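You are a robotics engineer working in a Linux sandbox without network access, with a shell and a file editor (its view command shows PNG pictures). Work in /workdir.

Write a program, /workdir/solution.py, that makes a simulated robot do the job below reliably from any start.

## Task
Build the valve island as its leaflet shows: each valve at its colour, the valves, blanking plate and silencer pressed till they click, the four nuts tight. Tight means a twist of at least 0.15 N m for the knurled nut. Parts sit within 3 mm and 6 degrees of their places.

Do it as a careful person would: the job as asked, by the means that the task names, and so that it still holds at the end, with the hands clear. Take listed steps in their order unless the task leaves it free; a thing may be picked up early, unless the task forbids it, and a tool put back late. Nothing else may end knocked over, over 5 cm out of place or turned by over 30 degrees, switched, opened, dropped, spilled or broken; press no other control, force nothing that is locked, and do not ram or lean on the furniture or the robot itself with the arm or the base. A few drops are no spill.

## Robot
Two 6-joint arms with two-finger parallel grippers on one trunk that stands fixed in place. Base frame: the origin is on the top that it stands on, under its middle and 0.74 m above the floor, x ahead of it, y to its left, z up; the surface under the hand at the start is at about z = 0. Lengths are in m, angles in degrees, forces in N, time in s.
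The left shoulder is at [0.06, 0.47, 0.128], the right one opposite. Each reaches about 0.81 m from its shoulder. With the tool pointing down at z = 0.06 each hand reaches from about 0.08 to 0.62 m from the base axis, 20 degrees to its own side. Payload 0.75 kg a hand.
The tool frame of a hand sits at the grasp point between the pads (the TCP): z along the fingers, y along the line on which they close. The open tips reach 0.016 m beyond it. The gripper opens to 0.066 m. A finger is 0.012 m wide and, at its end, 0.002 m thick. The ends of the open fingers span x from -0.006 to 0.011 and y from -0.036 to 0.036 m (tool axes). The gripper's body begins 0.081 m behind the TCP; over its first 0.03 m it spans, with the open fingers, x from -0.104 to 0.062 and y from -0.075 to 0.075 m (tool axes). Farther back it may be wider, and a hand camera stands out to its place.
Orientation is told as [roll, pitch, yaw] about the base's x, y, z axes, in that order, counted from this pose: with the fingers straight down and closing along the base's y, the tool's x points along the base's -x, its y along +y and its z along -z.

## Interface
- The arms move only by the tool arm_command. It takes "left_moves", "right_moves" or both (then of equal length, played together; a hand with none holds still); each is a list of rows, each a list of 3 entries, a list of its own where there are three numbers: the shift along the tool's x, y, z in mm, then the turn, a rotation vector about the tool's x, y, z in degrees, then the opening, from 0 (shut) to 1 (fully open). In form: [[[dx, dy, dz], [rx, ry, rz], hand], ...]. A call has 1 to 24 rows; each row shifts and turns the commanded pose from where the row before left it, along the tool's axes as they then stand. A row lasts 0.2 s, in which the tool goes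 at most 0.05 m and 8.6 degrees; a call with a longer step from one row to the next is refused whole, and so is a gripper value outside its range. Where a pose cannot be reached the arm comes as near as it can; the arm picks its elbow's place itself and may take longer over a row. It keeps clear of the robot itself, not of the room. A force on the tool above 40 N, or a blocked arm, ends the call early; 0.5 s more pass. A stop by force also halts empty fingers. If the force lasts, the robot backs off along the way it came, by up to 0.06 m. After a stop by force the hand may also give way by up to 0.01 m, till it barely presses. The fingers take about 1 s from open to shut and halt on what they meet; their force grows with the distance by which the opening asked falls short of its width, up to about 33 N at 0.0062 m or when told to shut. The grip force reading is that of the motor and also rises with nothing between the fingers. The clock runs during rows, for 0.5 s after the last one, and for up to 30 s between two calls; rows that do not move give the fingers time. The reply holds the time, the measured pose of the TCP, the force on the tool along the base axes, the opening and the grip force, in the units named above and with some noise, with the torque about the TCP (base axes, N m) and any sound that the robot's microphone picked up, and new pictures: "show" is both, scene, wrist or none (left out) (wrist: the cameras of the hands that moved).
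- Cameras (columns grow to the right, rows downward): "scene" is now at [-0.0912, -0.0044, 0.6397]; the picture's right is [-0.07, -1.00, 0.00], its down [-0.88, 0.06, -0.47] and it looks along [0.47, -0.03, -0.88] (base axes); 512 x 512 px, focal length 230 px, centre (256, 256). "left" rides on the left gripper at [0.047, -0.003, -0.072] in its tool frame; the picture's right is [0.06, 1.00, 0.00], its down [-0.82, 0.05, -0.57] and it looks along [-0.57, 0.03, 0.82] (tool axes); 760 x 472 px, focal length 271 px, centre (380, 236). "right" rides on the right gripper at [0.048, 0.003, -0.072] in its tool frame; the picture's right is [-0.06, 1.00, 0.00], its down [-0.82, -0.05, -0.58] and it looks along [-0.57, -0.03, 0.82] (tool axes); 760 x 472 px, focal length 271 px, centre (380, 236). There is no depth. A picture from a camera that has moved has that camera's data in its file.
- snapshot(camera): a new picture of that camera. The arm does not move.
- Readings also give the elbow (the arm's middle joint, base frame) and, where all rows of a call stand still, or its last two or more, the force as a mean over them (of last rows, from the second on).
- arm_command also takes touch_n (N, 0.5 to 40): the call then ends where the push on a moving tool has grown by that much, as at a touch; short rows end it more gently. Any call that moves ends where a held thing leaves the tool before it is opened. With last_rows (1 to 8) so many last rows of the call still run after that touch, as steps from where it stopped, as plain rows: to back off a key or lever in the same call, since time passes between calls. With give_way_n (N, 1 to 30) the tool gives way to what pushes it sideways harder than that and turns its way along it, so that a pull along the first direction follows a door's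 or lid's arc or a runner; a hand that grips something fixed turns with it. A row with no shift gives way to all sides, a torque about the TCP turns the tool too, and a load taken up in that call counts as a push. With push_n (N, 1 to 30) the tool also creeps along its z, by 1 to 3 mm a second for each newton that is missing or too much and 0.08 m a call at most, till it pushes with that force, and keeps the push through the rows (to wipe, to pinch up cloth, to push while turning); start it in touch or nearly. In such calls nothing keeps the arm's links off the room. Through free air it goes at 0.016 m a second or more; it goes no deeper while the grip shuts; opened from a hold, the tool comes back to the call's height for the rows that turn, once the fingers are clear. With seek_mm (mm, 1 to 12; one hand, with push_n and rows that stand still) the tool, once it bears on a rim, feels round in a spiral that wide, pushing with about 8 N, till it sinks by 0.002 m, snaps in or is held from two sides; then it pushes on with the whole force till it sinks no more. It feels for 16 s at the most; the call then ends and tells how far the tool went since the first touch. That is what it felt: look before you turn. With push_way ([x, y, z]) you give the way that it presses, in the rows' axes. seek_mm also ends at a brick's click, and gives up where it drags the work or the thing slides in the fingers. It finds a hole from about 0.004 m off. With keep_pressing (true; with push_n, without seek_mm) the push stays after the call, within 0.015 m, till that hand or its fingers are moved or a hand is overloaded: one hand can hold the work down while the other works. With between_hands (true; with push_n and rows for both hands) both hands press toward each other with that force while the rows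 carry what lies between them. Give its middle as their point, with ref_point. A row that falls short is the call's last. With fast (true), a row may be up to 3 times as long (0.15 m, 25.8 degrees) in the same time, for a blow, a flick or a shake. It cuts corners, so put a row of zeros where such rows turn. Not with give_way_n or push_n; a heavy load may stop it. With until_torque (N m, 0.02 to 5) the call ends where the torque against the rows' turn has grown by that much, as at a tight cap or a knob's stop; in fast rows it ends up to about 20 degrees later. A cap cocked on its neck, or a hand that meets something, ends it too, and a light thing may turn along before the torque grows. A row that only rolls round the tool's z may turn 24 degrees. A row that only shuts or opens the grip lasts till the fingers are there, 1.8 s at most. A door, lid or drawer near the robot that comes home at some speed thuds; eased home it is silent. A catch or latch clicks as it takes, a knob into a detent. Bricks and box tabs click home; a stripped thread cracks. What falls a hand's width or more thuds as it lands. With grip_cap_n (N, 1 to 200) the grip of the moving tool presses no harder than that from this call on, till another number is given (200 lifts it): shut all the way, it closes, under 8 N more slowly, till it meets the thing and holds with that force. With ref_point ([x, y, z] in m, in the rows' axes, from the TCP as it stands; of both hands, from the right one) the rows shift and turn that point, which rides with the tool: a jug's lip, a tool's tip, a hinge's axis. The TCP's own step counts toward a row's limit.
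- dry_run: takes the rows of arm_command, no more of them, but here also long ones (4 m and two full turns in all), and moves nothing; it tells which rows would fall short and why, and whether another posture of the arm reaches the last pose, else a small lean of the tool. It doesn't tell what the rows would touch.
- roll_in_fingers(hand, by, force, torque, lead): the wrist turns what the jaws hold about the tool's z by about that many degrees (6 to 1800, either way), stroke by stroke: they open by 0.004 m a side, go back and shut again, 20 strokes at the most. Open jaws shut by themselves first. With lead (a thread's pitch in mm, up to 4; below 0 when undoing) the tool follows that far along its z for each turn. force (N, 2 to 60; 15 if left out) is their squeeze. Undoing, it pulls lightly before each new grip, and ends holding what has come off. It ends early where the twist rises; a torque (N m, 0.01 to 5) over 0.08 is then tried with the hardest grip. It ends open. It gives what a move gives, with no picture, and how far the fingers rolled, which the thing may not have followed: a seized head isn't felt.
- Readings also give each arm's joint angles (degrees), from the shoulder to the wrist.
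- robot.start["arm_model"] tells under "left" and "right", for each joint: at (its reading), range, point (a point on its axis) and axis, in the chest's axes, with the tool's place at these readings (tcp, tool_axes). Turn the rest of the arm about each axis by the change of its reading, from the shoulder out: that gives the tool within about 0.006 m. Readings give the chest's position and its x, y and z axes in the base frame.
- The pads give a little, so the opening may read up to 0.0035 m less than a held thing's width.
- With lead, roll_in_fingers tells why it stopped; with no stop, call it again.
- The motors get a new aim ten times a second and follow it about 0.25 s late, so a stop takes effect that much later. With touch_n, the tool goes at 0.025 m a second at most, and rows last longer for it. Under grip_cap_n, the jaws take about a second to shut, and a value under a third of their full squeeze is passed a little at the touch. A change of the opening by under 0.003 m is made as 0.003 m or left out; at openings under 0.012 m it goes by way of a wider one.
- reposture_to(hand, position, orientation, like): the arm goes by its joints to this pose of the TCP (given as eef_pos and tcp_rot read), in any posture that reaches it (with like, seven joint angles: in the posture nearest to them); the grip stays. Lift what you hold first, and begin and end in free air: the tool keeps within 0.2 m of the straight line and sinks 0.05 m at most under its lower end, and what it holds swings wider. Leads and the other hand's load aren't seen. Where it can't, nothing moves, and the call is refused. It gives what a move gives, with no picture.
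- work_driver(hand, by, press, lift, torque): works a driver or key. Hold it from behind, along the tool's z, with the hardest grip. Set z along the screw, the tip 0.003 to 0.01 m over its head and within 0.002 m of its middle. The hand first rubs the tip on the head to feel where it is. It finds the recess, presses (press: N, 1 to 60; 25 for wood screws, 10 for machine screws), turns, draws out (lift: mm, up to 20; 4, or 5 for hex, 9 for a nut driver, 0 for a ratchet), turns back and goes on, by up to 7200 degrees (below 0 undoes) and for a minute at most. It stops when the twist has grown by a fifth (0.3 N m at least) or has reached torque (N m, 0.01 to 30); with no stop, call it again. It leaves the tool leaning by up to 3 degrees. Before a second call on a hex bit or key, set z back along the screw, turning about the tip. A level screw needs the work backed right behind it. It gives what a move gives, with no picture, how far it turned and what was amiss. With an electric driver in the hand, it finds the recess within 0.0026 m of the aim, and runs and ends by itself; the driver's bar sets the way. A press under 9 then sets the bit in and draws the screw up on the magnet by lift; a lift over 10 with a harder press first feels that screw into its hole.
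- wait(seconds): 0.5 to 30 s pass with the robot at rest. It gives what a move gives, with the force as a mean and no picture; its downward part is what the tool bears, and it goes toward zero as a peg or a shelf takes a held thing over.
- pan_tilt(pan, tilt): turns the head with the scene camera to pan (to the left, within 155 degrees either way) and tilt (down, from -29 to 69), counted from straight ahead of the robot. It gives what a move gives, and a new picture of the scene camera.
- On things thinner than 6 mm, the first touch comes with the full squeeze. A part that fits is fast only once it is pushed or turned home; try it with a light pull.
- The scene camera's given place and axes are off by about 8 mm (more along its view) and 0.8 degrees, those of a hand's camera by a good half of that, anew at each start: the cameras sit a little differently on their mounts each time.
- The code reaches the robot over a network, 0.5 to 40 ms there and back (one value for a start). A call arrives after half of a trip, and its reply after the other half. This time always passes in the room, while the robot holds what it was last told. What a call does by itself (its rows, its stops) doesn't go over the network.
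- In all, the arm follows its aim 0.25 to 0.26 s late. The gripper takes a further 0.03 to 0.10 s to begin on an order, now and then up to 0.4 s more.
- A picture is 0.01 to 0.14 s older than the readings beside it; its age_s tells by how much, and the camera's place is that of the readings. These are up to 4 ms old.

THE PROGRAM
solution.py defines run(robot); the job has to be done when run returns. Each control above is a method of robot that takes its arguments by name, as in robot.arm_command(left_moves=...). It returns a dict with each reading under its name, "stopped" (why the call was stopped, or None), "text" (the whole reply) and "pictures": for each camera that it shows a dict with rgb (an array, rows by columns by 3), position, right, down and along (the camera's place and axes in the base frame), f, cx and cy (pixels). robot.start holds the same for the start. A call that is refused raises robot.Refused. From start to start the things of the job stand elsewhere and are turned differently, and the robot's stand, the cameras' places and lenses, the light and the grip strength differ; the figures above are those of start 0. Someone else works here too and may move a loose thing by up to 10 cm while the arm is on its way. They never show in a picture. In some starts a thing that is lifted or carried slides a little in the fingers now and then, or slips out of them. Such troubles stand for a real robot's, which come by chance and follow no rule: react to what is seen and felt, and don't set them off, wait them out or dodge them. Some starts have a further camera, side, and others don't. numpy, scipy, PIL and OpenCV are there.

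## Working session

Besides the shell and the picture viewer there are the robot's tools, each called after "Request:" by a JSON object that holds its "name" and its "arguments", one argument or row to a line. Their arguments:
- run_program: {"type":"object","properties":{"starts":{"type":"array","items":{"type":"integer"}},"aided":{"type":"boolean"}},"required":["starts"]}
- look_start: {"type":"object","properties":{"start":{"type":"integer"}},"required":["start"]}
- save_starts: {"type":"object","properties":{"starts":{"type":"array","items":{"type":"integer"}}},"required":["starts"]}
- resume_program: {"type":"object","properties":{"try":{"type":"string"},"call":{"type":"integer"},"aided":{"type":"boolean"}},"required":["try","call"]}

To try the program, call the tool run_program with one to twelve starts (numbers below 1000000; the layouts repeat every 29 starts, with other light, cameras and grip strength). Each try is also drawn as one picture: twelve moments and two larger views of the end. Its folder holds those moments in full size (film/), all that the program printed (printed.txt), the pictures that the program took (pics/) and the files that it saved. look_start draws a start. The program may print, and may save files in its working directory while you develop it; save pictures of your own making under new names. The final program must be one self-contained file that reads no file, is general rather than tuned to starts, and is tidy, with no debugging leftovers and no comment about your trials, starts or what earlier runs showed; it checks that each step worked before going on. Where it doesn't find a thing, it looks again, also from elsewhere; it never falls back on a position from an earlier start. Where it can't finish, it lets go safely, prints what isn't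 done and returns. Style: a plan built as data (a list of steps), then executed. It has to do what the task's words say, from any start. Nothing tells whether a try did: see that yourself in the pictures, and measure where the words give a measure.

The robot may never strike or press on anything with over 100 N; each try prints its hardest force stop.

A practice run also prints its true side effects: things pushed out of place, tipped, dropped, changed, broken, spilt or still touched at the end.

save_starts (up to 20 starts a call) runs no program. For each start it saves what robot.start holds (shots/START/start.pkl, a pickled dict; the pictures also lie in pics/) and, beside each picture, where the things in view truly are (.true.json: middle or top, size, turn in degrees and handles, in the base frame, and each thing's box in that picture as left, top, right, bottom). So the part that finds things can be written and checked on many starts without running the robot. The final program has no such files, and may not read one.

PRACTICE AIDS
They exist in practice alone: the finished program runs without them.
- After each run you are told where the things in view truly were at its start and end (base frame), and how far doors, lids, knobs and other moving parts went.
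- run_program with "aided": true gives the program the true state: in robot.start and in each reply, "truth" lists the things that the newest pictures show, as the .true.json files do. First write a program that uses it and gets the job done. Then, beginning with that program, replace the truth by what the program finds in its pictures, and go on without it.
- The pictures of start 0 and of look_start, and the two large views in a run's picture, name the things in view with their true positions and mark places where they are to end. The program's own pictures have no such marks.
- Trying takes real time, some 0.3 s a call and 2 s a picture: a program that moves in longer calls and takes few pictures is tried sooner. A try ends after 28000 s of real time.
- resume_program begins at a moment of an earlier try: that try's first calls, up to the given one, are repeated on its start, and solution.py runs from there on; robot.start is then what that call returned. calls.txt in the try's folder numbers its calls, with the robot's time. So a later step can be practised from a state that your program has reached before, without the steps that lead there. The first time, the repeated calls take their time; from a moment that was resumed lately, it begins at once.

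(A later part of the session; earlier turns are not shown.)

```bash
cd /workdir && wc -l src/*.py && cat build.sh full.sh from.sh show.sh && cat dev.py | head -150
```

```text
   137 src/a_geometry.py
   213 src/b_shapes.py
   342 src/c_vision.py
   253 src/d_arm.py
    87 src/e_room.py
   294 src/f_cell.py
   150 src/g_grips.py
   206 src/h_work.py
   273 src/i_mount.py
    60 src/j_run.py
    25 src/z_log.py
  2040 total
cd /workdir; cat src/*.py > island.py
cd /workdir; sh build.sh; printf "import sys; sys.path.insert(0,'/workdir')\nfrom dev import *\n" > solution.py
# usage: from.sh RUN MARK [last step]  -> writes solution.py that goes on after that mark
R=/workdir/runs/$1; T=$(grep "MARK $2 " $R/out.txt | awk '{print $3}'); grep " $T s wait" $R/calls.txt
cat > /workdir/solution.py <<EE
import sys; sys.path.insert(0,'/workdir')
from dev import *
def run(robot):
    c=fitter(robot,'$R/$2.pkl')
    if '$3': del I.PLAN[[s.name for s in PLAN].index('$3')+1:]
    work(c)
EE
# usage: show.sh RUN [from pattern] [lines]
python3 - "$@" <<'P'
import sys,re
run=sys.argv[1]; pat=sys.argv[2] if len(sys.argv)>2 else ''; n=int(sys.argv[3]) if len(sys.argv)>3 else 10**6
out=[]; view=''; on=not pat
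for l in open(f'/workdir/runs/{run}/out.txt'):
    l=l.rstrip()
    if l.startswith('#view'): view='#'+l.split()[1]+' '; continue
    if pat and pat in l: on=True
    if not on or re.match(r'\s+miss|\s+sank|\s+lowered|gauge|   push',l): continue
    l=re.sub(r'np.float\d+','',l); l=re.sub(r' +',' ',l).replace('time_s: ','').replace('; the commanded pose is now the measured one','').replace(' (the readings are from after the stop)','')
    l=re.sub(r'(-?\d+\.\d\d*)(?=[ \],])',lambda m:m.group(1),l).replace('[ ','[').replace(' ]',']')
    l=re.sub(r'\[([-\d. ]+)\]',lambda m:'['+' '.join(('%.1f'%float(x)).replace('-0.0','0').replace('.0','') for x in m.group(1).split())+']',l)
    if re.match(r' (held|island|slid|rel)',l) and out and re.match(r'#',out[-1]) and not view: out[-1]+=l; continue
    if l.startswith(' stroke') and out and out[-1].startswith(' strokes'): out[-1]+=' '+'/'.join(l.split()[1:3]); continue
    if l.startswith(' stroke'): l=' strokes '+'/'.join(l.split()[1:3])
    out.append((view+l.strip() if view else l)[:230]); view=''
print('\n'.join(out[:n]))
P
import os; os.environ['OMP_NUM_THREADS']='1'; os.environ['OPENBLAS_NUM_THREADS']='1'
import pickle,json,glob,sys,time
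import island as I
from island import *
from mont import mont
np.set_printoptions(linewidth=200,suppress=True,precision=2)
def overlay(view,bodies,others=(),scale=3,pad=25,gamma=0.75,size=None,text=None,traced=None):
    pts=np.vstack([apply(b.pose,(traced or visible_edges(view,b,[o for o in list(bodies)+list(others) if o is not b])).points) for b in bodies])
    px=view.pixels(pts); H,W=view.rgb.shape[:2]
    allp=px if len(px) else view.pixels(apply(bodies[0].pose,bodies[0].shape.middle))[None]
    lo=np.clip(allp.min(0)-pad,0,[W-20,H-20]).astype(int); hi=np.clip(allp.max(0)+pad,lo+20,[W,H]).astype(int)
    im=(255*(view.rgb[lo[1]:hi[1],lo[0]:hi[0],::-1]/255.)**gamma).astype(np.uint8)
    if size: scale=min(size[0]/im.shape[1],size[1]/im.shape[0])
    im=cv2.resize(im,None,fx=scale,fy=scale,interpolation=cv2.INTER_CUBIC)
    for p in px: cv2.circle(im,tuple(np.round(((p-lo+0.5)*scale-0.5)*4).astype(int)),5,(255,0,255),-1,cv2.LINE_AA,2)
    if text: cv2.putText(im,text,(2,12),0,0.45,(0,255,255),1)
    return im
def read_tool(o,h): return pose(np.array(o[h+'_eef_pos'])*1000,Rotation.from_euler('xyz',o[h+'_tcp_rot'],degrees=True).as_matrix()@FINGERS_DOWN)
def read_q(o,h): return np.radians(np.delete(o[h+'_joint angles'],2))*JOINT_SIGNS[h]
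def truth_of(o): return o.get('truth') or []
class _Any(tuple):
    def __new__(cls,*a): return tuple.__new__(cls,a)
    name=property(lambda s:s[0])
class _U(pickle.Unpickler):
    def find_class(self,m,n):
        if n in('Grip','Step'): return _Any
        if n.startswith('Builder.'): return None
        return super().find_class(m,n)
def uload(f): return _U(open(f,'rb') if isinstance(f,str) else f).load()
def dump(cell,name='state.pkl'):
    r=cell.robot; cell.robot=None
    for a in cell.arms: a.robot=None
    pickle.dump(cell,open(name,'wb')); cell.robot=r
    for a in cell.arms: a.robot=r
def load(robot,name):
    cell=pickle.load(open(name,'rb')); cell.robot=robot
    for a in cell.arms:
        if a.shoulder.ndim==1: a.shoulder=pose(a.shoulder)
        a.robot=robot; a.note(robot.start)
    return cell
def load_pic(path):
    j=json.load(open(path[:-4]+'.json')); j['rgb']=cv2.imread(path)[...,::-1].copy(); return j
def offline(state):
    c=uload(state); c.mounted=[STEP[s.name] for s in c.mounted]
    for a in c.arms:
        if a.shoulder.ndim==1: a.shoulder=pose(a.shoulder)
    return c
def view_of(c,path,gap=66):
    p=load_pic(path); side=path[:-4].split('_')[-1]
    if side=='scene': return View(p,c.head_error@told_camera(p))
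    arm=[a for a in c.arms if a.side==side][0]
    read=backward(SHOULDER[side],told_camera(p)@inverse(arm.told_mount))
    tool=forward(arm.shoulder,read+arm.offsets)
    return View(p,tool@arm.mount,Body(fingers_shape(gap),tool))
def render(view,bodies,step=2):
    H,W=view.rgb.shape[:2]; px=np.stack(np.meshgrid(np.arange(0,W,step),np.arange(0,H,step)),-1).astype(float)
    return draw(bodies,view.eye,view.rays(px.reshape(-1,2)))[2].reshape(px.shape[0],px.shape[1],3)[...,::-1].astype(np.uint8)
def tile(ims,cols=3,size=(400,400)):
    out=[]
    for im in ims:
        s=min(size[0]/im.shape[1],size[1]/im.shape[0]); im=cv2.resize(im,None,fx=s,fy=s,interpolation=cv2.INTER_AREA if s<1 else cv2.INTER_CUBIC)[:size[1],:size[0]]
        out.append(cv2.copyMakeBorder(im,0,size[1]-im.shape[0],0,size[0]-im.shape[1],0))
    while len(out)%cols: out.append(np.zeros_like(out[0]))
    return np.vstack([np.hstack(out[i:i+cols]) for i in range(0,len(out),cols)])
def tru(r,c,name,high=False):
    for t in truth_of(r):
        if name in t['name'] and (not high or t['centre'][2]>.04): log('   truth',t['name'],{k:v for k,v in t.items() if k in('centre','yaw','tilt','foot_top_z')})
def jac(arm,q=None):
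    tool,pts,ax=chain(arm.shoulder,arm.joints if q is None else q)
    return np.vstack([np.cross(ax,tool[:3,3]-pts).T/1000,ax.T])
def torque(arm,r):
    return jac(arm).T@np.r_[r[arm.side+'_ft_force'],r[arm.side+'_moment']]

VIEWS=[]
def record(c):
    import copy
    old=Arm.view; ov=Cell.overview
    def state(): return dict(manifold=c.manifold,leaflet=c.leaflet,mounted=list(c.mounted),loose=[copy.copy(t) for t in c.loose],held=copy.copy(c.held),traced=getattr(c,'traced',None))
    def keep(v,side,gap):
        arm=[a for a in c.arms if a.side==side]
        with open('views.pkl','ab') as f: pickle.dump(dict(read=arm and arm[0].read,side=side,camera=v.camera,f=v.f,gap=gap,tool=v.hiding[0].pose if v.hiding else None,sum=int(v.rgb.sum()),**state()),f)
        VIEWS.append(1); log('#view',len(VIEWS)-1,side); return v
    Arm.view=lambda self: keep(old(self),self.side,self.gap)
    Cell.overview=lambda self: keep(ov(self),'scene',0)
def recorded(run):
    rows=[]
    with open(run+'/views.pkl','rb') as f:
        while True:
            try: rows.append(uload(f)); rows[-1]['mounted']=[STEP[s.name] for s in rows[-1]['mounted']]
            except EOFError: break
    files=sorted(glob.glob(run+'/pics/*.png'),key=lambda p:int(os.path.basename(p).split('_')[0]))[-len(rows):]
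    for r,p in zip(rows,files): r['path']=p
    return rows
def replay(row):
    p=load_pic(row['path']); assert int(p['rgb'].sum())==row['sum'],row['path']
    v=View(p,row['camera'],None if row['tool'] is None else Body(fingers_shape(row['gap']),row['tool']))
    c=Builder.__new__(Builder); c.upset=set()
    import copy,types
    for k in ('manifold','leaflet','mounted','loose','held'): setattr(c,k,copy.deepcopy(row[k]))
    c.holder=types.SimpleNamespace(tool=row['tool']); c.traced=row.get('traced')
    return c,v
STEP={s.name:s for s in PLAN}
def fitter(robot,path):
    c=uload(path); c.__class__=Builder; c.upset=getattr(c,'upset',set()); c.troubles=0; c.turns={STEP[k.name]:v for k,v in getattr(c,'turns',{}).items()}; c.done=[STEP[s.name] for s in getattr(c,'done',c.mounted)]; c.looks=getattr(c,'looks',[]); c.last_place=getattr(c,'last_place',c.manifold[:3,3]); c.mounted=[STEP[s.name] for s in c.mounted]; c.robot=robot
    for a in c.arms:
        if a.shoulder.ndim==1: a.shoulder=pose(a.shoulder)
        a.clicks=0; a.trim=np.zeros(6); a.failures=getattr(a,'failures',[]); a.robot=robot; a.note(robot.start)
    record(c); return c
def mark(c,name):
    dump(c,name+'.pkl'); log('MARK',name,c.robot.wait(seconds=.5)['time_s'])

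LIMIT=[8]
def hook(c,name):
    if name=='begin': record(c)
    elif name=='trouble':
        c.troubles=getattr(c,'troubles',0)+1
        if c.troubles>=LIMIT[0]: raise SystemExit('too many troubles')
    else: mark(c,name.replace(' ','_'))
I.hook=hook
```

```bash
cd /workdir && cat src/a_geometry.py src/b_shapes.py
```

```text
"""Builds the valve island.

Lengths are in mm, forces in N, and poses are 4 x 4 matrices in the base frame. The parts are found by
drawing their shapes and comparing the drawings with the pictures. The manifold doubles as the gauge on
which each arm's joint offsets and camera mount are measured before the work begins.
"""
import functools
import itertools
import math
from collections import namedtuple

import cv2
import numpy as np
from scipy.optimize import least_squares
from scipy.spatial.transform import Rotation

cv2.setNumThreads(1)


# ---------------------------------------------------------------- poses

X, Y, Z = np.eye(3)


def rotation(vector):
    """The matrix of a rotation vector in radians."""
    return cv2.Rodrigues(np.array(vector, float))[0]


def turn(axis, degrees):
    """The pose that turns about an axis through the origin."""
    return pose(axes=rotation(np.asarray(axis) * math.radians(degrees)))


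def pose(place=(0, 0, 0), axes=np.eye(3)):
    matrix = np.eye(4)
    matrix[:3, :3], matrix[:3, 3] = axes, place
    return matrix


def inverse(matrix):
    return pose(-matrix[:3, :3].T @ matrix[:3, 3], matrix[:3, :3].T)


def apply(matrix, points):
    return np.asarray(points) @ matrix[:3, :3].T + matrix[:3, 3]


def as_pose(six):
    """The pose of a shift and a rotation vector."""
    return pose(six[:3], rotation(six[3:]))


def as_six(matrix):
    return np.r_[matrix[:3, 3], Rotation.from_matrix(matrix[:3, :3]).as_rotvec()]


def norm(vectors):
    return np.linalg.norm(vectors, axis=-1)


def unit(vectors):
    return vectors / (norm(vectors)[..., None] + 1e-12)


def angle(a, b):
    """The angle between two directions, in degrees."""
    return math.degrees(math.acos(np.clip(unit(a) @ unit(b), -1, 1)))


def lattice(radius, spacing, u, v):
    """Shifts along two directions that fill a square."""
    ticks = np.arange(-(radius // spacing), radius // spacing + 1) * spacing
    return np.array([a * u + b * v for a in ticks for b in ticks])


def apart(a, b, points):
    """How far the points of a thing lie apart at most between two of its poses."""
    return norm(apply(a, points) - apply(b, points)).max()


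def heading(direction):
    return math.degrees(math.atan2(direction[1], direction[0]))


# ---------------------------------------------------------------- the arms' kinematics

SHOULDER = {"left": pose([60, 470, 128]), "right": pose([60, -470, 128])}
JOINT_SIGNS = {"left": np.array([-1, 1, 1, -1, 1, -1]), "right": np.ones(6)}
UPPER_ARM, FOREARM, HAND = np.array([59.55, 0, 300]), 300.0, 200.0
TOOL_ON_FLANGE = np.array([[0, 0, 1.0], [0, 1, 0], [-1, 0, 0]])
FINGERS_DOWN = np.diag([-1.0, 1, -1])
JOINT_LIMITS = np.radians([[-165, -95, 22, -150, 12, -170], [165, 67, 170, 150, 123, 170]])


def chain(shoulder, joints):
    """The tool's pose, and the places of the elbow and the wrist."""
    waist = rotation(Z * joints[0])
    upper = waist @ rotation(Y * joints[1])
    fore = upper @ rotation(Y * (joints[2] - math.pi / 2))
    rolled = fore @ rotation(X * joints[3])
    hand = rolled @ rotation(Y * joints[4])
    elbow = upper @ UPPER_ARM
    wrist = elbow + fore[:, 0] * FOREARM
    tool = pose(wrist + hand[:, 0] * HAND, hand @ rotation(X * joints[5]) @ TOOL_ON_FLANGE)
    return shoulder @ tool, apply(shoulder, elbow), apply(shoulder, wrist)


def forward(shoulder, joints):
    return chain(shoulder, joints)[0]


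def backward(shoulder, tools):
    """The joint angles, elbow up, for one pose of the tool or an array of them; nan beyond the reach."""
    tools = inverse(shoulder) @ tools
    wrist = tools[..., :3, 3] - HAND * tools[..., :3, 2]
    upper, span = norm(UPPER_ARM), norm(wrist)
    span = np.where((span > 20) & (span < upper + FOREARM), span, np.nan)
    crook = math.atan2(UPPER_ARM[0], UPPER_ARM[2])
    waist = np.arctan2(wrist[..., 1], wrist[..., 0])
    lift = (np.arctan2(norm(wrist[..., :2]), wrist[..., 2]) - crook
            - np.arccos((upper ** 2 + span ** 2 - FOREARM ** 2) / (2 * upper * span)))
    elbow = math.pi + crook - np.arccos((upper ** 2 + FOREARM ** 2 - span ** 2) / (2 * upper * FOREARM))
    pitch = lift + elbow - math.pi / 2
    ahead = np.stack([np.cos(waist) * np.cos(pitch), np.sin(waist) * np.cos(pitch), -np.sin(pitch)], -1)
    left = np.stack([-np.sin(waist), np.cos(waist), 0 * waist], -1)
    m = np.stack([ahead, left, np.cross(ahead, left)], -2) @ tools[..., :3, :3] @ TOOL_ON_FLANGE.T
    return np.stack([waist, lift, elbow, np.arctan2(m[..., 1, 0], -m[..., 2, 0]),
                     np.arccos(np.clip(m[..., 0, 0], -1, 1)), np.arctan2(m[..., 0, 1], m[..., 0, 2])], -1)


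def slack(joints):
    """How far the joint that is nearest to its limit is from it, in degrees; below zero where it can't be."""
    room = np.minimum(joints - JOINT_LIMITS[0], JOINT_LIMITS[1] - joints).min(-1)
    return np.degrees(np.nan_to_num(room, nan=-1))


# ---------------------------------------------------------------- the shapes of the things

# A paint is the colour of a face that looks up and that of an upright one, which mirrors the mat.
MAT = np.array([70, 112, 90], np.float32)
PAINT = {
    "black": ((42, 40, 42), (20, 27, 24)), "hole": ((10, 12, 10), (10, 12, 10)),
    "silver": ((165, 165, 165), (70, 88, 78)), "steel": ((175, 175, 172), (140, 145, 140)),
    "grey": ((130, 130, 132), (85, 95, 90)), "collar": ((85, 85, 87), (55, 62, 58)),
    "white": ((215, 212, 200), (150, 160, 145)), "brass": ((200, 155, 55), (100, 90, 25)),
    "orange": ((235, 110, 55), (170, 85, 40)), "red": ((210, 45, 38), (135, 35, 28)),
    "green": ((45, 150, 62), (22, 100, 35)), "yellow": ((235, 180, 45), (160, 130, 25)),
    "blue": ((35, 105, 210), (18, 72, 135)),
}
# Eight corners, the four lower ones first; a radius makes it an upright rod; exact: its edges are fitted.
Solid = namedtuple("Solid", "corners radius paint exact")
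FACES = np.array([(0, 1, 2, 3), (4, 5, 6, 7), (0, 1, 5, 4), (1, 2, 6, 5), (2, 3, 7, 6), (3, 0, 4, 7)])
EDGES = [(4, 5), (5, 6), (6, 7), (7, 4), (0, 1), (1, 2), (2, 3), (3, 0), (0, 4), (1, 5), (2, 6), (3, 7)]


def prism(outline, z, paint, exact=True, radius=0):
    return Solid(np.array([(x, y, level) for level in z for x, y in outline], float), radius, paint, exact)


def box(x, y, z, paint, exact=True, radius=0):
    return prism([(x[0], y[0]), (x[1], y[0]), (x[1], y[1]), (x[0], y[1])], z, paint, exact, radius)


def rod(x, y, radius, z, paint, exact=True):
    return box((x - radius, x + radius), (y - radius, y + radius), z, paint, exact, radius)


def decal(level):
    """The heights of a print on a face."""
    return level, level + 0.05


def hull(solid):
    """Sixteen points that span the solid."""
    if not solid.radius:
        return np.vstack([solid.corners] * 2)
    x, y, _ = solid.corners.mean(0)
    return np.array([(x + solid.radius * math.cos(a), y + solid.radius * math.sin(a), z)
                     for z in solid.corners[[0, 4], 2] for a in np.arange(8) * math.pi / 4])


class Shape:
    """Convex solids in a thing's own frame: they can be drawn, and give points along their edges."""

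    def __init__(self, solids, spacing=2.0):
        self.solids, self.spacing = solids, spacing
        corners = np.array([s.corners for s in solids])
        self.low, self.high = corners.min(1), corners.max(1)
        self.centres = corners.mean(1)
        self.middle = (self.low.min(0) + self.high.max(0)) / 2
        self.size = self.high.max(0) - self.low.min(0)
        faces = corners[:, FACES]
        normals = unit(np.cross(faces[:, :, 2] - faces[:, :, 0], faces[:, :, 3] - faces[:, :, 1]))
        self.normals = normals * np.sign((normals * (faces.mean(2) - self.centres[:, None])).sum(2))[..., None]
        self.levels = (self.normals * faces.mean(2)).sum(2)
        self.radii = np.array([s.radius for s in solids], float)
        self.paints = np.array([PAINT[s.paint] for s in solids], np.float32)
        self.bulky = self.high[:, 2] - self.low[:, 2] > 0.5
        self.hulls = np.array([hull(s) for s, bulky in zip(solids, self.bulky) if bulky])
        self.corners = self.hulls.reshape(-1, 3)
        rows = [row for index, s in enumerate(solids) if s.exact for row in self._edges_of(index, s)]
        self.edges = np.array(rows).reshape(-1, 7)

    def _edges_of(self, index, solid):
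        if solid.radius:
            count = max(8, round(2 * math.pi * solid.radius / self.spacing))
            for z in (self.high[index, 2], self.low[index, 2])[:1 + int(self.bulky[index])]:
                for a in np.arange(count) * 2 * math.pi / count:
                    out = np.array([math.cos(a), math.sin(a), 0])
                    yield (*(np.r_[self.centres[index, :2], z] + solid.radius * out), -out[1], out[0], 0, index)
            return
        for i, j in EDGES[:12 if self.bulky[index] else 4]:
            a, b = solid.corners[[i, j]]
            count = int(norm(b - a) / self.spacing)
            for share in np.linspace(0, 1, count + 1)[1:-1]:
                yield (*(a + (b - a) * share), *unit(b - a), index)

    def outline(self, eye):
        """Rows of point, tangent and solid along all edges, with the rods' outlines as seen from the eye."""
        rows = [self.edges]
        for index in np.flatnonzero((self.radii > 0) & self.bulky):
            toward, radius = (eye - self.centres[index])[:2], self.radii[index]
            if self.solids[index].exact and norm(toward) > 1.5 * radius:
                for sign in (-1, 1):
                    a = math.atan2(toward[1], toward[0]) + sign * math.acos(radius / norm(toward))
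                    x, y = self.centres[index, :2] + radius * np.array([math.cos(a), math.sin(a)])
                    heights = np.arange(self.low[index, 2] + 1, self.high[index, 2] - 0.9, self.spacing)
                    rows += [[(x, y, z, 0, 0, 1, index)] for z in heights]
        return np.vstack(rows)

    def hit(self, eye, rays):
        """For each ray: how far along it the shape begins (inf if nowhere), the solid there and its normal."""
        toward = (rays @ self.normals.reshape(-1, 3).T).reshape(len(rays), -1, 6).astype(np.float32)
        toward[np.abs(toward) < 1e-9] = 1e-9
        reach = (self.levels - self.normals @ eye).astype(np.float32) / toward
        entries = np.where(toward < 0, reach, -np.inf)
        face = entries.argmax(2)
        enter, leave = entries.max(2), np.where(toward > 0, reach, np.inf).min(2)
        round_ = np.flatnonzero(self.radii)
        if len(round_):
            offset = eye[:2] - self.centres[round_, :2]
            a, b = (rays[:, :2] ** 2).sum(1)[:, None] + 1e-12, rays[:, :2] @ offset.T
            root = b * b - a * ((offset ** 2).sum(1) - self.radii[round_] ** 2)
            half = np.sqrt(np.maximum(root, 0))
            near = np.where(root > 0, (-b - half) / a, np.inf)
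            face[:, round_] = np.where(near > enter[:, round_], 6, face[:, round_])
            enter[:, round_] = np.maximum(enter[:, round_], near)
            leave[:, round_] = np.minimum(leave[:, round_], (-b + half) / a)
        enter[(enter >= leave) | (enter <= 0)] = np.inf
        solid = enter.argmin(1)
        every = np.arange(len(rays))
        depth, face = enter[every, solid], face[every, solid]
        normal = self.normals[solid, face % 6]
        wall = (face == 6) & np.isfinite(depth)
        normal[wall] = unit((eye + rays[wall] * depth[wall, None] - self.centres[solid[wall]]) * [1, 1, 0])
        return depth, solid, normal

    def clearance(self, points):
        """How far each point is from the boxes round the solids."""
        gaps = np.maximum(self.low[self.bulky] - points[:, None], points[:, None] - self.high[self.bulky])
        return (norm(np.maximum(gaps, 0)) + np.minimum(gaps.max(2), 0)).min(1)


TOP = 34.0  # the manifold's top above the table
STATIONS = {"red": -110, "green": -62, "yellow": -14, "blue": 34, "black": 82}
PORT = np.array([132, 8, 49.5])
PIN_HEIGHT, STEM_Y, BODY_TOP, STEM_TOP, COIL_HEIGHT = 10.0, 14.0, 32.0, 72.0, 28.0
VALVES = [f"{paint} valve" for paint in ("red", "green", "yellow", "blue")]


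def manifold_shape():
    solids = [box((-154.2, 154.2), (-41.5, 41.5), (0, TOP), "silver"),
              box((-165, -154), (-8, 8), (9, 25), "brass", False),
              rod(*PORT[:2], 9.4, (TOP, PORT[2]), "brass"), rod(*PORT[:2], 4.5, decal(PORT[2]), "hole", False)]
    for paint, x in STATIONS.items():
        solids += [box((x - 14, x + 14), (-41.5, -32.8), decal(TOP), paint),
                   box((x - 16, x + 16), (-49, -41.5), (11, 23), "collar", False)]
        solids += [rod(x - 4, y, 3, decal(TOP), "hole") for y in (-9, 0, 9)]
        solids += [rod(x + dx, y, 3, (TOP, TOP + PIN_HEIGHT), "steel", False) for dx, y in ((0, -20), (7, 20))]
    return Shape(solids, 4.0)


def valve_shape(paint):
    return Shape([box((-14.9, 14.9), (-30, 30), (0, 11.5), "black"), box((-14.9, 14.9), (-30, 30), (11.5, 31.5), "silver"),
                  box((-15.1, 15.1), (-30.1, -19.5), (13, 30.5), paint, False),
                  box((-14, 14), (-29.7, -2.6), (31.5, 41), paint), rod(0, -16.1, 3.9, decal(41.8), "brass"),
                  rod(0, STEM_Y, 4.35, (31.5, 60), "steel"), rod(0, STEM_Y, 3.9, (60, STEM_TOP), "steel")], 1.5)


def leaflet_shape(length):
    """The leaning sheet, as strips so that the boxes round them follow it, and its stand."""
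    strips = [box((-210, 210), (0, 2), (low, min(low + 35, length)), "white") for low in range(0, length, 35)]
    strips = [strip._replace(corners=apply(turn(X, -27), strip.corners)) for strip in strips]
    return Shape(strips + [box((-200, 200), (12, 0.45 * length), (0, 15), "white", False)], 8.0)


SHAPES = {
    "manifold": manifold_shape(),
    **{kind: valve_shape(kind.split()[0]) for kind in VALVES},
    "blanking plate": Shape([box((-14.8, 14.8), (-29.9, 29.9), (0, 19.3), "black"),
                             prism([(-8.3, -11.8), (8.3, -11.8), (0.05, -25.3), (-0.05, -25.3)], decal(20.6), "white")], 1.5),
    "silencer": Shape([rod(0, 0, 3.7, (0.5, 14.5), "collar"), rod(0, 0, 8.8, (14.5, 21.8), "collar"),
                       rod(0, 0, 8.6, (21.8, 53.3), "white")], 1.5),
    "coil": Shape([box((-13.9, 13.9), (-13.9, 13.9), (0, COIL_HEIGHT), "black"),
                   rod(0, 0, 5.05, decal(COIL_HEIGHT), "hole"), rod(0, 0, 5.05, decal(-0.05), "hole"),
                   box((-8.3, 8.3), (13.9, 25.7), (5, 24.5), "grey"), rod(0, 19.9, 2.8, decal(25.5), "orange")], 1.5),
    "nut": Shape([rod(0, 0, 11.25, (3.5, 13.9), "brass"), rod(0, 0, 8, (0, 3.5), "brass", False),
                  rod(0, 0, 4.1, decal(14), "hole"), rod(0, 0, 4.1, decal(-0.05), "hole")], 1.0),
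    "holder": Shape([box((-25, 25), (-22.4, 22.4), (0, 18), "black"), rod(0, 0, 4.6, decal(18), "hole")]),
    "leaflet": leaflet_shape(297), "leaflet's foot": leaflet_shape(70),
}
FEET = [((-15, 0), 75), ((60, 470), 130), ((60, -470), 130)]  # where the robot stands on the mat
ROUND = ("nut", "silencer")
# For each kind of loose thing, the directions in its own frame that may point up: the usual ones, the others.
UPS = {
    **{kind: ([Z, X, -X], [Y, -Y, np.array([0, 35, -40])]) for kind in VALVES},
    "blanking plate": ([Z], [-Z, X, -X, Y, -Y]), "coil": ([Z], [-Z, X, -X, Y]),
    "silencer": ([Y], [-Z]), "nut": ([Z], [-Z, Y]), "holder": ([Z], []),
}


def resting(kind, up):
    """The pose in which the thing lies on the table with that side up and its middle over the origin."""
    shape, axis = SHAPES[kind], np.cross(up, Z)
    turned = turn(unit(axis) if norm(axis) > 1e-6 else X, angle(up, Z))
    middle = apply(turned, shape.middle)
    return pose([-middle[0], -middle[1], -apply(turned, shape.corners)[:, 2].min()]) @ turned


@functools.cache
def island_shape(mounted):
    """The manifold with the parts of these steps on it."""
    parts = [solid._replace(corners=solid.corners + step.seat) for step in mounted for solid in SHAPES[step.kind].solids]
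    return Shape(SHAPES["manifold"].solids + parts, 4.0)


def fingers_shape(gap):
    """The two fingers in the tool's frame: a wedge each, and its bulky root."""
    solids = []
    for s in (-1, 1):
        y = s * gap / 2
        wedge = [(18.8, y + s * 3.8, -39.4), (-20.5, y + s * 3.5, -39.4), (-20.5, y + s * 20.5, -39.4),
                 (18.8, y + s * 20.8, -39.4), (7.3, y - s * 0.6, 15.5), (-2.8, y - s * 0.6, 15.9),
                 (-2.8, y + s * 0.4, 15.9), (7.3, y + s * 0.4, 15.5)]
        solids += [Solid(np.array(wedge), 0, "black", True),
                   box((-30, 29), sorted((y + s * 2.5, y + s * 25)), (-70, -38), "black", False)]
    return Shape(solids, 1.5)
```

```bash
cd /workdir && cat src/c_vision.py
```

```text
# ---------------------------------------------------------------- seeing

Body = namedtuple("Body", "shape pose")
Edges = namedtuple("Edges", "points tangents change")  # in a body's own frame
Fit = namedtuple("Fit", "pose quality count sharpness")


class View:
    """A picture with its camera's pose. The fingers, if they show, hide what lies behind them."""

    def __init__(self, picture, camera, fingers=None):
        self.rgb, self.f = picture["rgb"], picture["f"]
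        self.centre = np.array([picture["cx"], picture["cy"]]) - 0.5
        self.camera, self.hiding = camera, [fingers] if fingers else []

    @property
    def eye(self):
        return self.camera[:3, 3]

    def pixels(self, points):
        local = apply(inverse(self.camera), points)
        return local[..., :2] / np.maximum(local[..., 2:], 1) * self.f + self.centre

    def rays(self, pixels):
        flat = (np.asarray(pixels, float) - self.centre) / self.f
        return np.concatenate([flat, np.ones_like(flat[..., :1])], -1) @ self.camera[:3, :3].T

    def at_height(self, pixels, z):
        rays = self.rays(pixels)
        return self.eye + rays * ((z - self.eye[2]) / np.minimum(rays[..., 2:], -1e-3))

    def looks_down_on(self, point):
        return angle(self.eye - point, Z) < 48

    def shows(self, pixels, margin=2):
        return ((pixels > margin) & (pixels < np.array(self.rgb.shape[1::-1]) - 1 - margin)).all(-1)

    def cover(self, bodies, margin=0):
        """The part of the picture that the bodies take up, with a margin in pixels."""
        mask = np.zeros(self.rgb.shape[:2], np.uint8)
        for shape, where in bodies:
            for corners in apply(where, shape.hulls):
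                ahead = (corners - self.eye) @ self.camera[:3, 2] > 5
                if ahead.sum() > 2:
                    outline = np.clip(self.pixels(corners[ahead]), -5000, 5000).round().astype(np.int32)
                    cv2.fillConvexPoly(mask, cv2.convexHull(outline), 1)
        return cv2.dilate(mask, np.ones((2 * margin + 1, 2 * margin + 1)))

    def covers(self, bodies, pixels, margin=0):
        return cv2.remap(self.cover(bodies, margin), pixels.astype(np.float32), None, cv2.INTER_NEAREST) > 0

    def colours(self, pixels, blur=0.0):
        image = self.rgb.astype(np.float32)
        if blur > 0.4:
            image = cv2.GaussianBlur(image, (0, 0), blur)
        return cv2.remap(image, pixels.astype(np.float32), None, cv2.INTER_CUBIC, borderMode=cv2.BORDER_REPLICATE)


def told_camera(picture):
    axes = Rotation.from_matrix(np.array([picture["right"], picture["down"], picture["along"]]).T).as_matrix()
    return pose(np.array(picture["position"]) * 1000, axes)


def draw(bodies, eye, rays):
    """For each ray: the body that it meets first (-1 for the mat), the solid in it, and the colour there."""
    nearest = np.full(len(rays), np.inf)
    body, solid, colour = np.full(len(rays), -1), np.zeros(len(rays), int), np.tile(MAT, (len(rays), 1))
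    for index, (shape, where) in enumerate(bodies):
        origin, local = apply(inverse(where), eye), rays @ where[:3, :3]
        near = np.flatnonzero(norm(np.cross(shape.middle - origin, unit(local))) < norm(shape.size) / 2)
        if len(near):
            depth, solids, normals = shape.hit(origin, local[near])
            first = depth < nearest[near]
            near, solids = near[first], solids[first]
            up = np.clip(normals[first] @ where[2, :3], 0, 1)[:, None]
            nearest[near], body[near], solid[near] = depth[first], index, solids
            colour[near] = shape.paints[solids, 0] * up + shape.paints[solids, 1] * (1 - up)
    return body, solid, colour


def contrast(rgb):
    """Brightness and two hues, each counted from the mat's."""
    def measures(colour):
        total = colour.sum(-1) + 30
        return np.stack([np.log(total), 2.5 * (colour[..., 0] - colour[..., 1]) / total,
                         2.5 * (colour[..., 2] - colour[..., 1]) / total], -1)
    return np.clip(measures(np.maximum(rgb, 0)) - measures(MAT), -1.2, 1.2).astype(np.float32)


def mat_colour(colours):
    """The mat's colour among these: the commonest of the greenish ones."""
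    share = colours[:, 1] / np.maximum(colours[:, [0, 2]].mean(1) + 5, 1)
    greenish = colours[(share > 1.08) & (share < 2.2) & (colours[:, 1] > 30)]
    return np.maximum(np.median(greenish if len(greenish) > 20 else colours, 0), 5)


def search(view, shape, poses, radius, others=(), cells=36, rim=3, weights=(1, 1, 1)):
    """Slides a drawing of the shape in each pose over the table; gives (likeness, pose), the best first."""
    middle = np.mean([apply(p, shape.middle) for p in poses], 0)
    distance = norm(middle - view.eye)
    step = max(norm(shape.size) / cells, 0.7 * distance / view.f)
    corners = np.vstack([apply(p, shape.corners) for p in poses]) - view.eye
    cast = view.eye + corners * (middle[2] - view.eye[2]) / np.minimum(corners[:, 2:], -1)
    inner, slide = min(math.ceil(np.abs(cast - middle).max() / step) + rim, 2 * cells), math.ceil(radius / step)
    ticks = np.arange(-inner - slide, inner + slide + 1) * step
    grid = middle + ticks[None, :, None] * X + ticks[:, None, None] * Y
    pixels, rays = view.pixels(grid), grid - view.eye
    zoom = step * view.f / distance
    colours = view.colours(pixels, 0.4 * zoom)
    clear = view.shows(pixels) & ~view.covers(view.hiding, pixels, 4)
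    if clear.sum() < 100:
        return [(0.0, poses[0])]
    seen = contrast(colours * MAT / mat_colour(colours[clear])) * np.float32(weights)
    clear &= ~view.covers(others, pixels, 1)
    seen *= clear[..., None]
    energy, results = (seen ** 2).sum(2), []
    patch = rays[slide:-slide, slide:-slide]
    for where in poses:
        body, _, colour = draw([Body(shape, where)], view.eye, patch.reshape(-1, 3))
        drawn = contrast(cv2.GaussianBlur(colour.reshape(patch.shape), (0, 0), max(0.6, 0.7 / zoom))) * np.float32(weights)
        mask = cv2.dilate((body == 0).reshape(patch.shape[:2]).astype(np.float32), np.ones((2 * rim + 1,) * 2))
        own = (drawn ** 2).sum(2)
        shown = cv2.matchTemplate(clear.astype(np.float32), own, cv2.TM_CCORR)
        around = cv2.matchTemplate(energy, mask, cv2.TM_CCORR)
        spread = np.maximum(around, 0.2 * own.sum()) * (0.7 * np.maximum(shown, 0) + 0.3 * own.sum())
        likeness = cv2.matchTemplate(seen, drawn, cv2.TM_CCORR) / np.sqrt(spread + 1e-6)
        _, best, _, (column, row) = cv2.minMaxLoc(likeness)
        results.append((best, pose([(column - slide) * step, (row - slide) * step, 0]) @ where))
    return sorted(results, key=lambda result: -result[0])


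def visible_edges(view, body, others, faint=False):
    """The body's edges that show, and the change of colour across them; with the faint ones, no change is foretold."""
    shape, where = body
    rows = shape.outline(apply(inverse(where), view.eye))
    pixels = view.pixels(apply(where, rows[:, :3]))
    lengthwise = view.pixels(apply(where, rows[:, :3] + rows[:, 3:6])) - pixels
    keep = view.shows(pixels, 6) & (norm(lengthwise) > 0.3 * view.f / norm(apply(where, rows[:, :3]) - view.eye))
    rows, pixels = rows[keep], pixels[keep]
    across = crosswise(view, where, Edges(rows[:, :3], rows[:, 3:6], None))
    rays = view.rays(np.vstack([pixels + offset * across for offset in (-1.2, 1.2, -3.5, 3.5)]))
    met, solid, colour = (a.reshape(4, len(pixels), *a.shape[1:]) for a in draw([body, *others, *view.hiding], view.eye, rays))
    change = colour[1] - colour[0]
    keep = ((met[:2] == 0) & (solid[:2] == rows[:, 6])).any(0) & (met < 1).all(0)
    if not faint:
        keep &= norm(change) > 0.3 * ((colour[0] + colour[1]).mean(1) / 2 + 25)
        keep &= norm(colour[2] - colour[0]) + norm(colour[3] - colour[1]) < 0.8 * norm(change)
    return Edges(rows[keep, :3], rows[keep, 3:6], change[keep] * (not faint))


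def trace(view, body):
    """The body's edges just where this picture shows them, so that the least slip tells in a later one."""
    edges = visible_edges(view, body, [], faint=True)
    if not len(edges.points):
        return edges
    points, across = apply(body.pose, edges.points), crosswise(view, body.pose, edges)
    pixels, depths = view.pixels(points), (points - view.eye) @ view.camera[:3, 2:3]
    offsets, strength = nearest_edges(view, pixels, across, edges.change, 2)
    points = apply(inverse(body.pose), view.eye + depths * view.rays(pixels + offsets[:, None] * across))
    return Edges(*(column[strength > 0.2] for column in edges._replace(points=points)))


def fit(view, body, looseness, ranges, others=(), axes=np.eye(3), traced=None):
    """Moves the body till its edges, or the traced ones, lie on the picture's; ranges: how far off to look for them.

    looseness: how far it may be off along and about the axes, in mm and degrees.
    The result holds the pose, the share of edge points that were found, their number, and
    the matrix that weighs an error of that pose in its own frame.
    """
    frame = pose(apply(body.pose, body.shape.middle), axes)
    prior = np.diag(1 / np.r_[looseness[:3], np.radians(looseness[3:])] ** 2)
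    six, where = np.zeros(6), body.pose
    for reach in ranges:
        edges = traced or visible_edges(view, Body(body.shape, where), others)
        if len(edges.points) < 12:
            return Fit(body.pose, 0.0, 0, np.zeros((6, 6)))
        pixels, across = view.pixels(apply(where, edges.points)), crosswise(view, where, edges)
        offsets, strength = nearest_edges(view, pixels, across, edges.change, reach)
        targets, points = pixels + offsets[:, None] * across, apply(inverse(frame) @ body.pose, edges.points)

        def misses(values):
            return ((view.pixels(apply(frame @ as_pose(values), points)) - targets) * across).sum(1)

        for width in np.array([1.0, 0.5, 0.25, 0.2]) * reach:
            miss = misses(six)
            slopes = np.array([(misses(six + nudge) - miss) * 1e4 for nudge in np.eye(6) * 1e-4]).T
            weights = strength / (1 + (miss / width) ** 2) ** 2
            normal = slopes.T @ (slopes * weights[:, None])
            six = six - np.linalg.solve(normal + prior, slopes.T @ (weights * miss) + prior @ six)
        where = frame @ as_pose(six) @ inverse(frame) @ body.pose
    found = (np.abs(misses(six)) < 1.0) & (strength > (0.12 if traced else 0.25))
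    carry = np.array([as_six(inverse(frame) @ where @ as_pose(nudge) @ inverse(where) @ frame) * 1e4
                      for nudge in np.eye(6) * 1e-4]).T
    return Fit(where, found.mean(), int(found.sum()), carry.T @ normal @ carry)


def sweep(view, where, edges, frame, shifts, axis, turns):
    """The pose, after one of these shifts and turns in the frame, at which the edges lie best on the picture's."""
    edges = Edges(*(column[::2] for column in edges))
    if len(edges.points) < 6:
        return where
    across = 1.5 * crosswise(view, where, edges)
    turned = np.array([frame @ turn(axis, degrees) @ inverse(frame) @ where for degrees in turns])
    shifts = np.asarray(shifts) @ frame[:3, :3].T
    pixels = view.pixels(np.array([apply(each, edges.points) for each in turned])[:, None] + shifts[:, None])
    before, after = (view.colours((pixels + side * across).reshape(-1, len(across), 2), 1.2) for side in (-1, 1))
    rise = after - before
    clarity = np.minimum(norm(rise) / ((before + after).mean(2) / 2 + 25), 0.5) * ((rise * edges.change).sum(2) >= 0)
    best_turn, best_shift = divmod(clarity.sum(1).argmax(), len(shifts))
    return pose(shifts[best_shift]) @ turned[best_turn]


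def crosswise(view, where, edges):
    """The directions in the picture that cross the edges of a body in that pose."""
    here, ahead = (view.pixels(apply(where, edges.points + share * edges.tangents)) for share in (0, 0.1))
    return unit(ahead - here) @ np.array([[0, 1], [-1, 0]])


def nearest_edges(view, pixels, across, change, reach):
    """How far across from each pixel the picture changes colour in the way expected, and how clearly."""
    steps = np.arange(-reach - 1.5, reach + 1.6, 0.5)
    colours = view.colours(pixels[:, None] + steps[None, :, None] * across[:, None], 0.7 if reach < 6 else 1.0)
    rise = colours[:, 4:] - colours[:, :-4]
    level = (colours[:, 4:] + colours[:, :-4]).mean(2) / 2 + 25
    size = norm(rise) * ((rise * change[:, None]).sum(2) >= 0)
    offsets = steps[3:-3]
    peak = (size[:, 1:-1] >= size[:, :-2]) & (size[:, 1:-1] > size[:, 2:])
    clarity = np.minimum(size / level, 0.5)[:, 1:-1] * 2 * peak
    best = (clarity * np.exp(-0.5 * (offsets / (0.7 * reach)) ** 2)).argmax(1)
    every = np.arange(len(pixels))
    before, top, after = size[every, best], size[every, best + 1], size[every, best + 2]
    fine = np.clip(0.25 * (after - before) / np.maximum(2 * top - before - after, 1e-3), -0.25, 0.25)
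    return offsets[best] + fine, clarity[every, best]


def patches(view, known, reach):
    """Places on the mat, within reach of the camera, where it shows something other than the known bodies."""
    grid = np.stack([*np.meshgrid(np.arange(-40, 640, 2.0), np.arange(-660, 660, 2.0)), np.full((660, 340), 10.0)], -1)
    pixels = view.pixels(grid)
    usable = (view.shows(pixels) & (norm(grid - view.eye) < reach) & ((grid - view.eye) @ view.camera[:3, 2] > 10)
              & ~view.covers(list(known) + view.hiding, pixels, round(8 * view.f / view.eye[2])))
    for foot, radius in FEET:
        usable &= norm(grid[..., :2] - foot) > radius
    if usable.sum() < 500:
        return []
    colours = np.clip(view.colours(pixels, 0.7), 0, 255)
    mat = mat_colour(colours[usable])
    green = opened(usable & (norm(contrast(colours * MAT / mat)[..., 1:]) < 0.17), 9)
    if not green.any():
        return []
    usable &= cv2.fillConvexPoly(np.zeros_like(green), cv2.convexHull(cv2.findNonZero(green)), 1) > 0
    filled = np.where(usable[..., None], colours, mat)
    around = cv2.medianBlur(filled.astype(np.uint8), 75) + np.float32(1)
    odd = usable & (norm(contrast(filled * MAT / around) * [0.45, 1, 1]) > 0.24)
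    odd = opened(cv2.morphologyEx(odd.astype(np.uint8), cv2.MORPH_CLOSE, np.ones((5, 5))), 5)
    count, labels, stats, _ = cv2.connectedComponentsWithStats(odd)
    depth = cv2.distanceTransform(odd, cv2.DIST_L2, 3)
    return [grid.reshape(-1, 3)[(depth * (labels == label)).argmax()] * [1, 1, 0]
            for label in sorted(range(1, count), key=lambda label: -stats[label, 4]) if stats[label, 4] > 50]


def opened(mask, width):
    """The mask without what is narrower than that."""
    return cv2.morphologyEx(mask.astype(np.uint8), cv2.MORPH_OPEN, np.ones((width, width)))


def visibility(view, body, others):
    """The share of the body that the picture shows."""
    corners = body.shape.corners
    points = apply(body.pose, corners + 0.1 * (np.repeat(body.shape.hulls.mean(1), 16, 0) - corners))
    first = draw([body, *others, *view.hiding], view.eye, points - view.eye)[0]
    return np.mean(view.shows(view.pixels(points)) & ((points - view.eye) @ view.camera[:3, 2] > 10) & (first == 0))


def pixels_round(view, body):
    """A grid of pixels, a millimetre apart at the body, that covers it and a rim round it."""
    pixels = np.clip(view.pixels(apply(body.pose, body.shape.corners)), 0, view.rgb.shape[1::-1])
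    step = view.f / norm(apply(body.pose, body.shape.middle) - view.eye)
    ticks = [np.arange(low - 12 * step, high + 12 * step, step) for low, high in zip(pixels.min(0), pixels.max(0))]
    return np.stack(np.meshgrid(*ticks), -1)


def presence(view, body, others):
    """The share of the body's edges that show, plus the share of its place that looks more like it than like a gap."""
    grid = pixels_round(view, body)
    rays = view.rays(grid).reshape(-1, 3)
    met, _, there = draw([body, *others, *view.hiding], view.eye, rays)
    there, gone = contrast(there), contrast(draw([*others, *view.hiding], view.eye, rays)[2])
    seen = contrast(view.colours(grid, 0.7).reshape(-1, 3) * MAT / mat_colour(view.rgb[::8, ::8].reshape(-1, 3) + 0.0))
    telling = view.shows(grid).ravel() & (met == 0) & (norm(there - gone) > 0.6)
    edges = visible_edges(view, body, others, faint=True)
    return (fit(view, body, [0.5, 0.5, 0.3, 0.2, 0.2, 2], (3, 2), others, traced=edges).quality
            + (norm(seen - there) < norm(seen - gone))[telling].sum() / max(telling.sum(), 1))


def evidence(view, body, others):
    """For each square millimetre of the body that shows: how much more like its paint it is than like the mat."""
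    grid = pixels_round(view, body)
    met, _, paints = draw([body, *others, *view.hiding], view.eye, view.rays(grid).reshape(-1, 3))
    shown, colours = view.shows(grid).ravel(), view.colours(grid, 0.7).reshape(-1, 3)
    own, bare = shown & (met == 0), shown & (met < 0)
    if not own.any() or not bare.any():
        return np.zeros(1)
    seen, drawn = contrast(colours[own] * MAT / mat_colour(colours[bare])), contrast(paints[own])
    light, hue, paint_hue = seen[:, 0], seen[:, 1:], 0.75 * drawn[:, 1:]
    shadow_hue = np.clip(hue, 0.25 * np.minimum(light, 0)[:, None], 0)
    from_mat = (norm(hue - shadow_hue) / 0.07) ** 2 + (light / np.where(light > 0, 0.35, 0.7)) ** 2
    from_paint = (norm(hue - paint_hue) / (0.12 + 0.3 * norm(paint_hue))) ** 2 + ((light - drawn[:, 0]) / 0.6) ** 2
    return np.exp(-from_paint / 2) - np.exp(-from_mat / 2)


def shows_collar(view, nut):
    """Whether the face of a nut that looks toward the camera has the step of its collar, rather than being flat."""
    face = nut @ pose(Z * SHAPES["nut"].size[2] * ((view.eye - nut[:3, 3]) @ nut[:3, 2] > 0))
    radii = np.arange(5.7, 9.5, 0.4)
    spokes = [[(r * math.cos(a), r * math.sin(a), 0) for r in radii] for a in np.radians(range(0, 360, 15))]
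    light = np.log(np.maximum(view.colours(view.pixels(apply(face, spokes)), 0.5).sum(2), 0) + 30).T
    slope, base = np.polyfit(radii, light, 1)
    return np.percentile((light - base - slope * radii[:, None]).std(0), 60) > 0.035


Match = namedtuple("Match", "likeness kind pose")


def recognise(view, place, others, upset):
    """The kinds and resting poses that are most like what the picture shows near the place, the best first."""
    rough, weights = [], (0.4 if view.hiding else 1, 1, 1)
    for kind in UPS:
        for up in UPS[kind][0] + UPS[kind][1] * (kind in upset):
            yaws = [0] if kind in ROUND and abs(up[2]) == 1 else range(0, 360, 30)
            poses = [pose(place) @ turn(Z, yaw) @ resting(kind, up) for yaw in yaws]
            rough += [Match(likeness, kind, where)
                      for likeness, where in search(view, SHAPES[kind], poses, 32, others, 22, 3, weights)[:2]]
    fine = []
    for _, kind, where in sorted(rough, key=lambda match: -match.likeness)[:5]:
        about = pose(apply(where, SHAPES[kind].middle))
        poses = [about @ turn(Z, yaw) @ inverse(about) @ where for yaw in range(-15, 16, 5)]
        likeness, where = search(view, SHAPES[kind], poses, 8, others, 44, 5, weights)[0]
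        fine.append(Match(likeness, kind, where))
    return sorted(fine, key=lambda match: -match.likeness)
```

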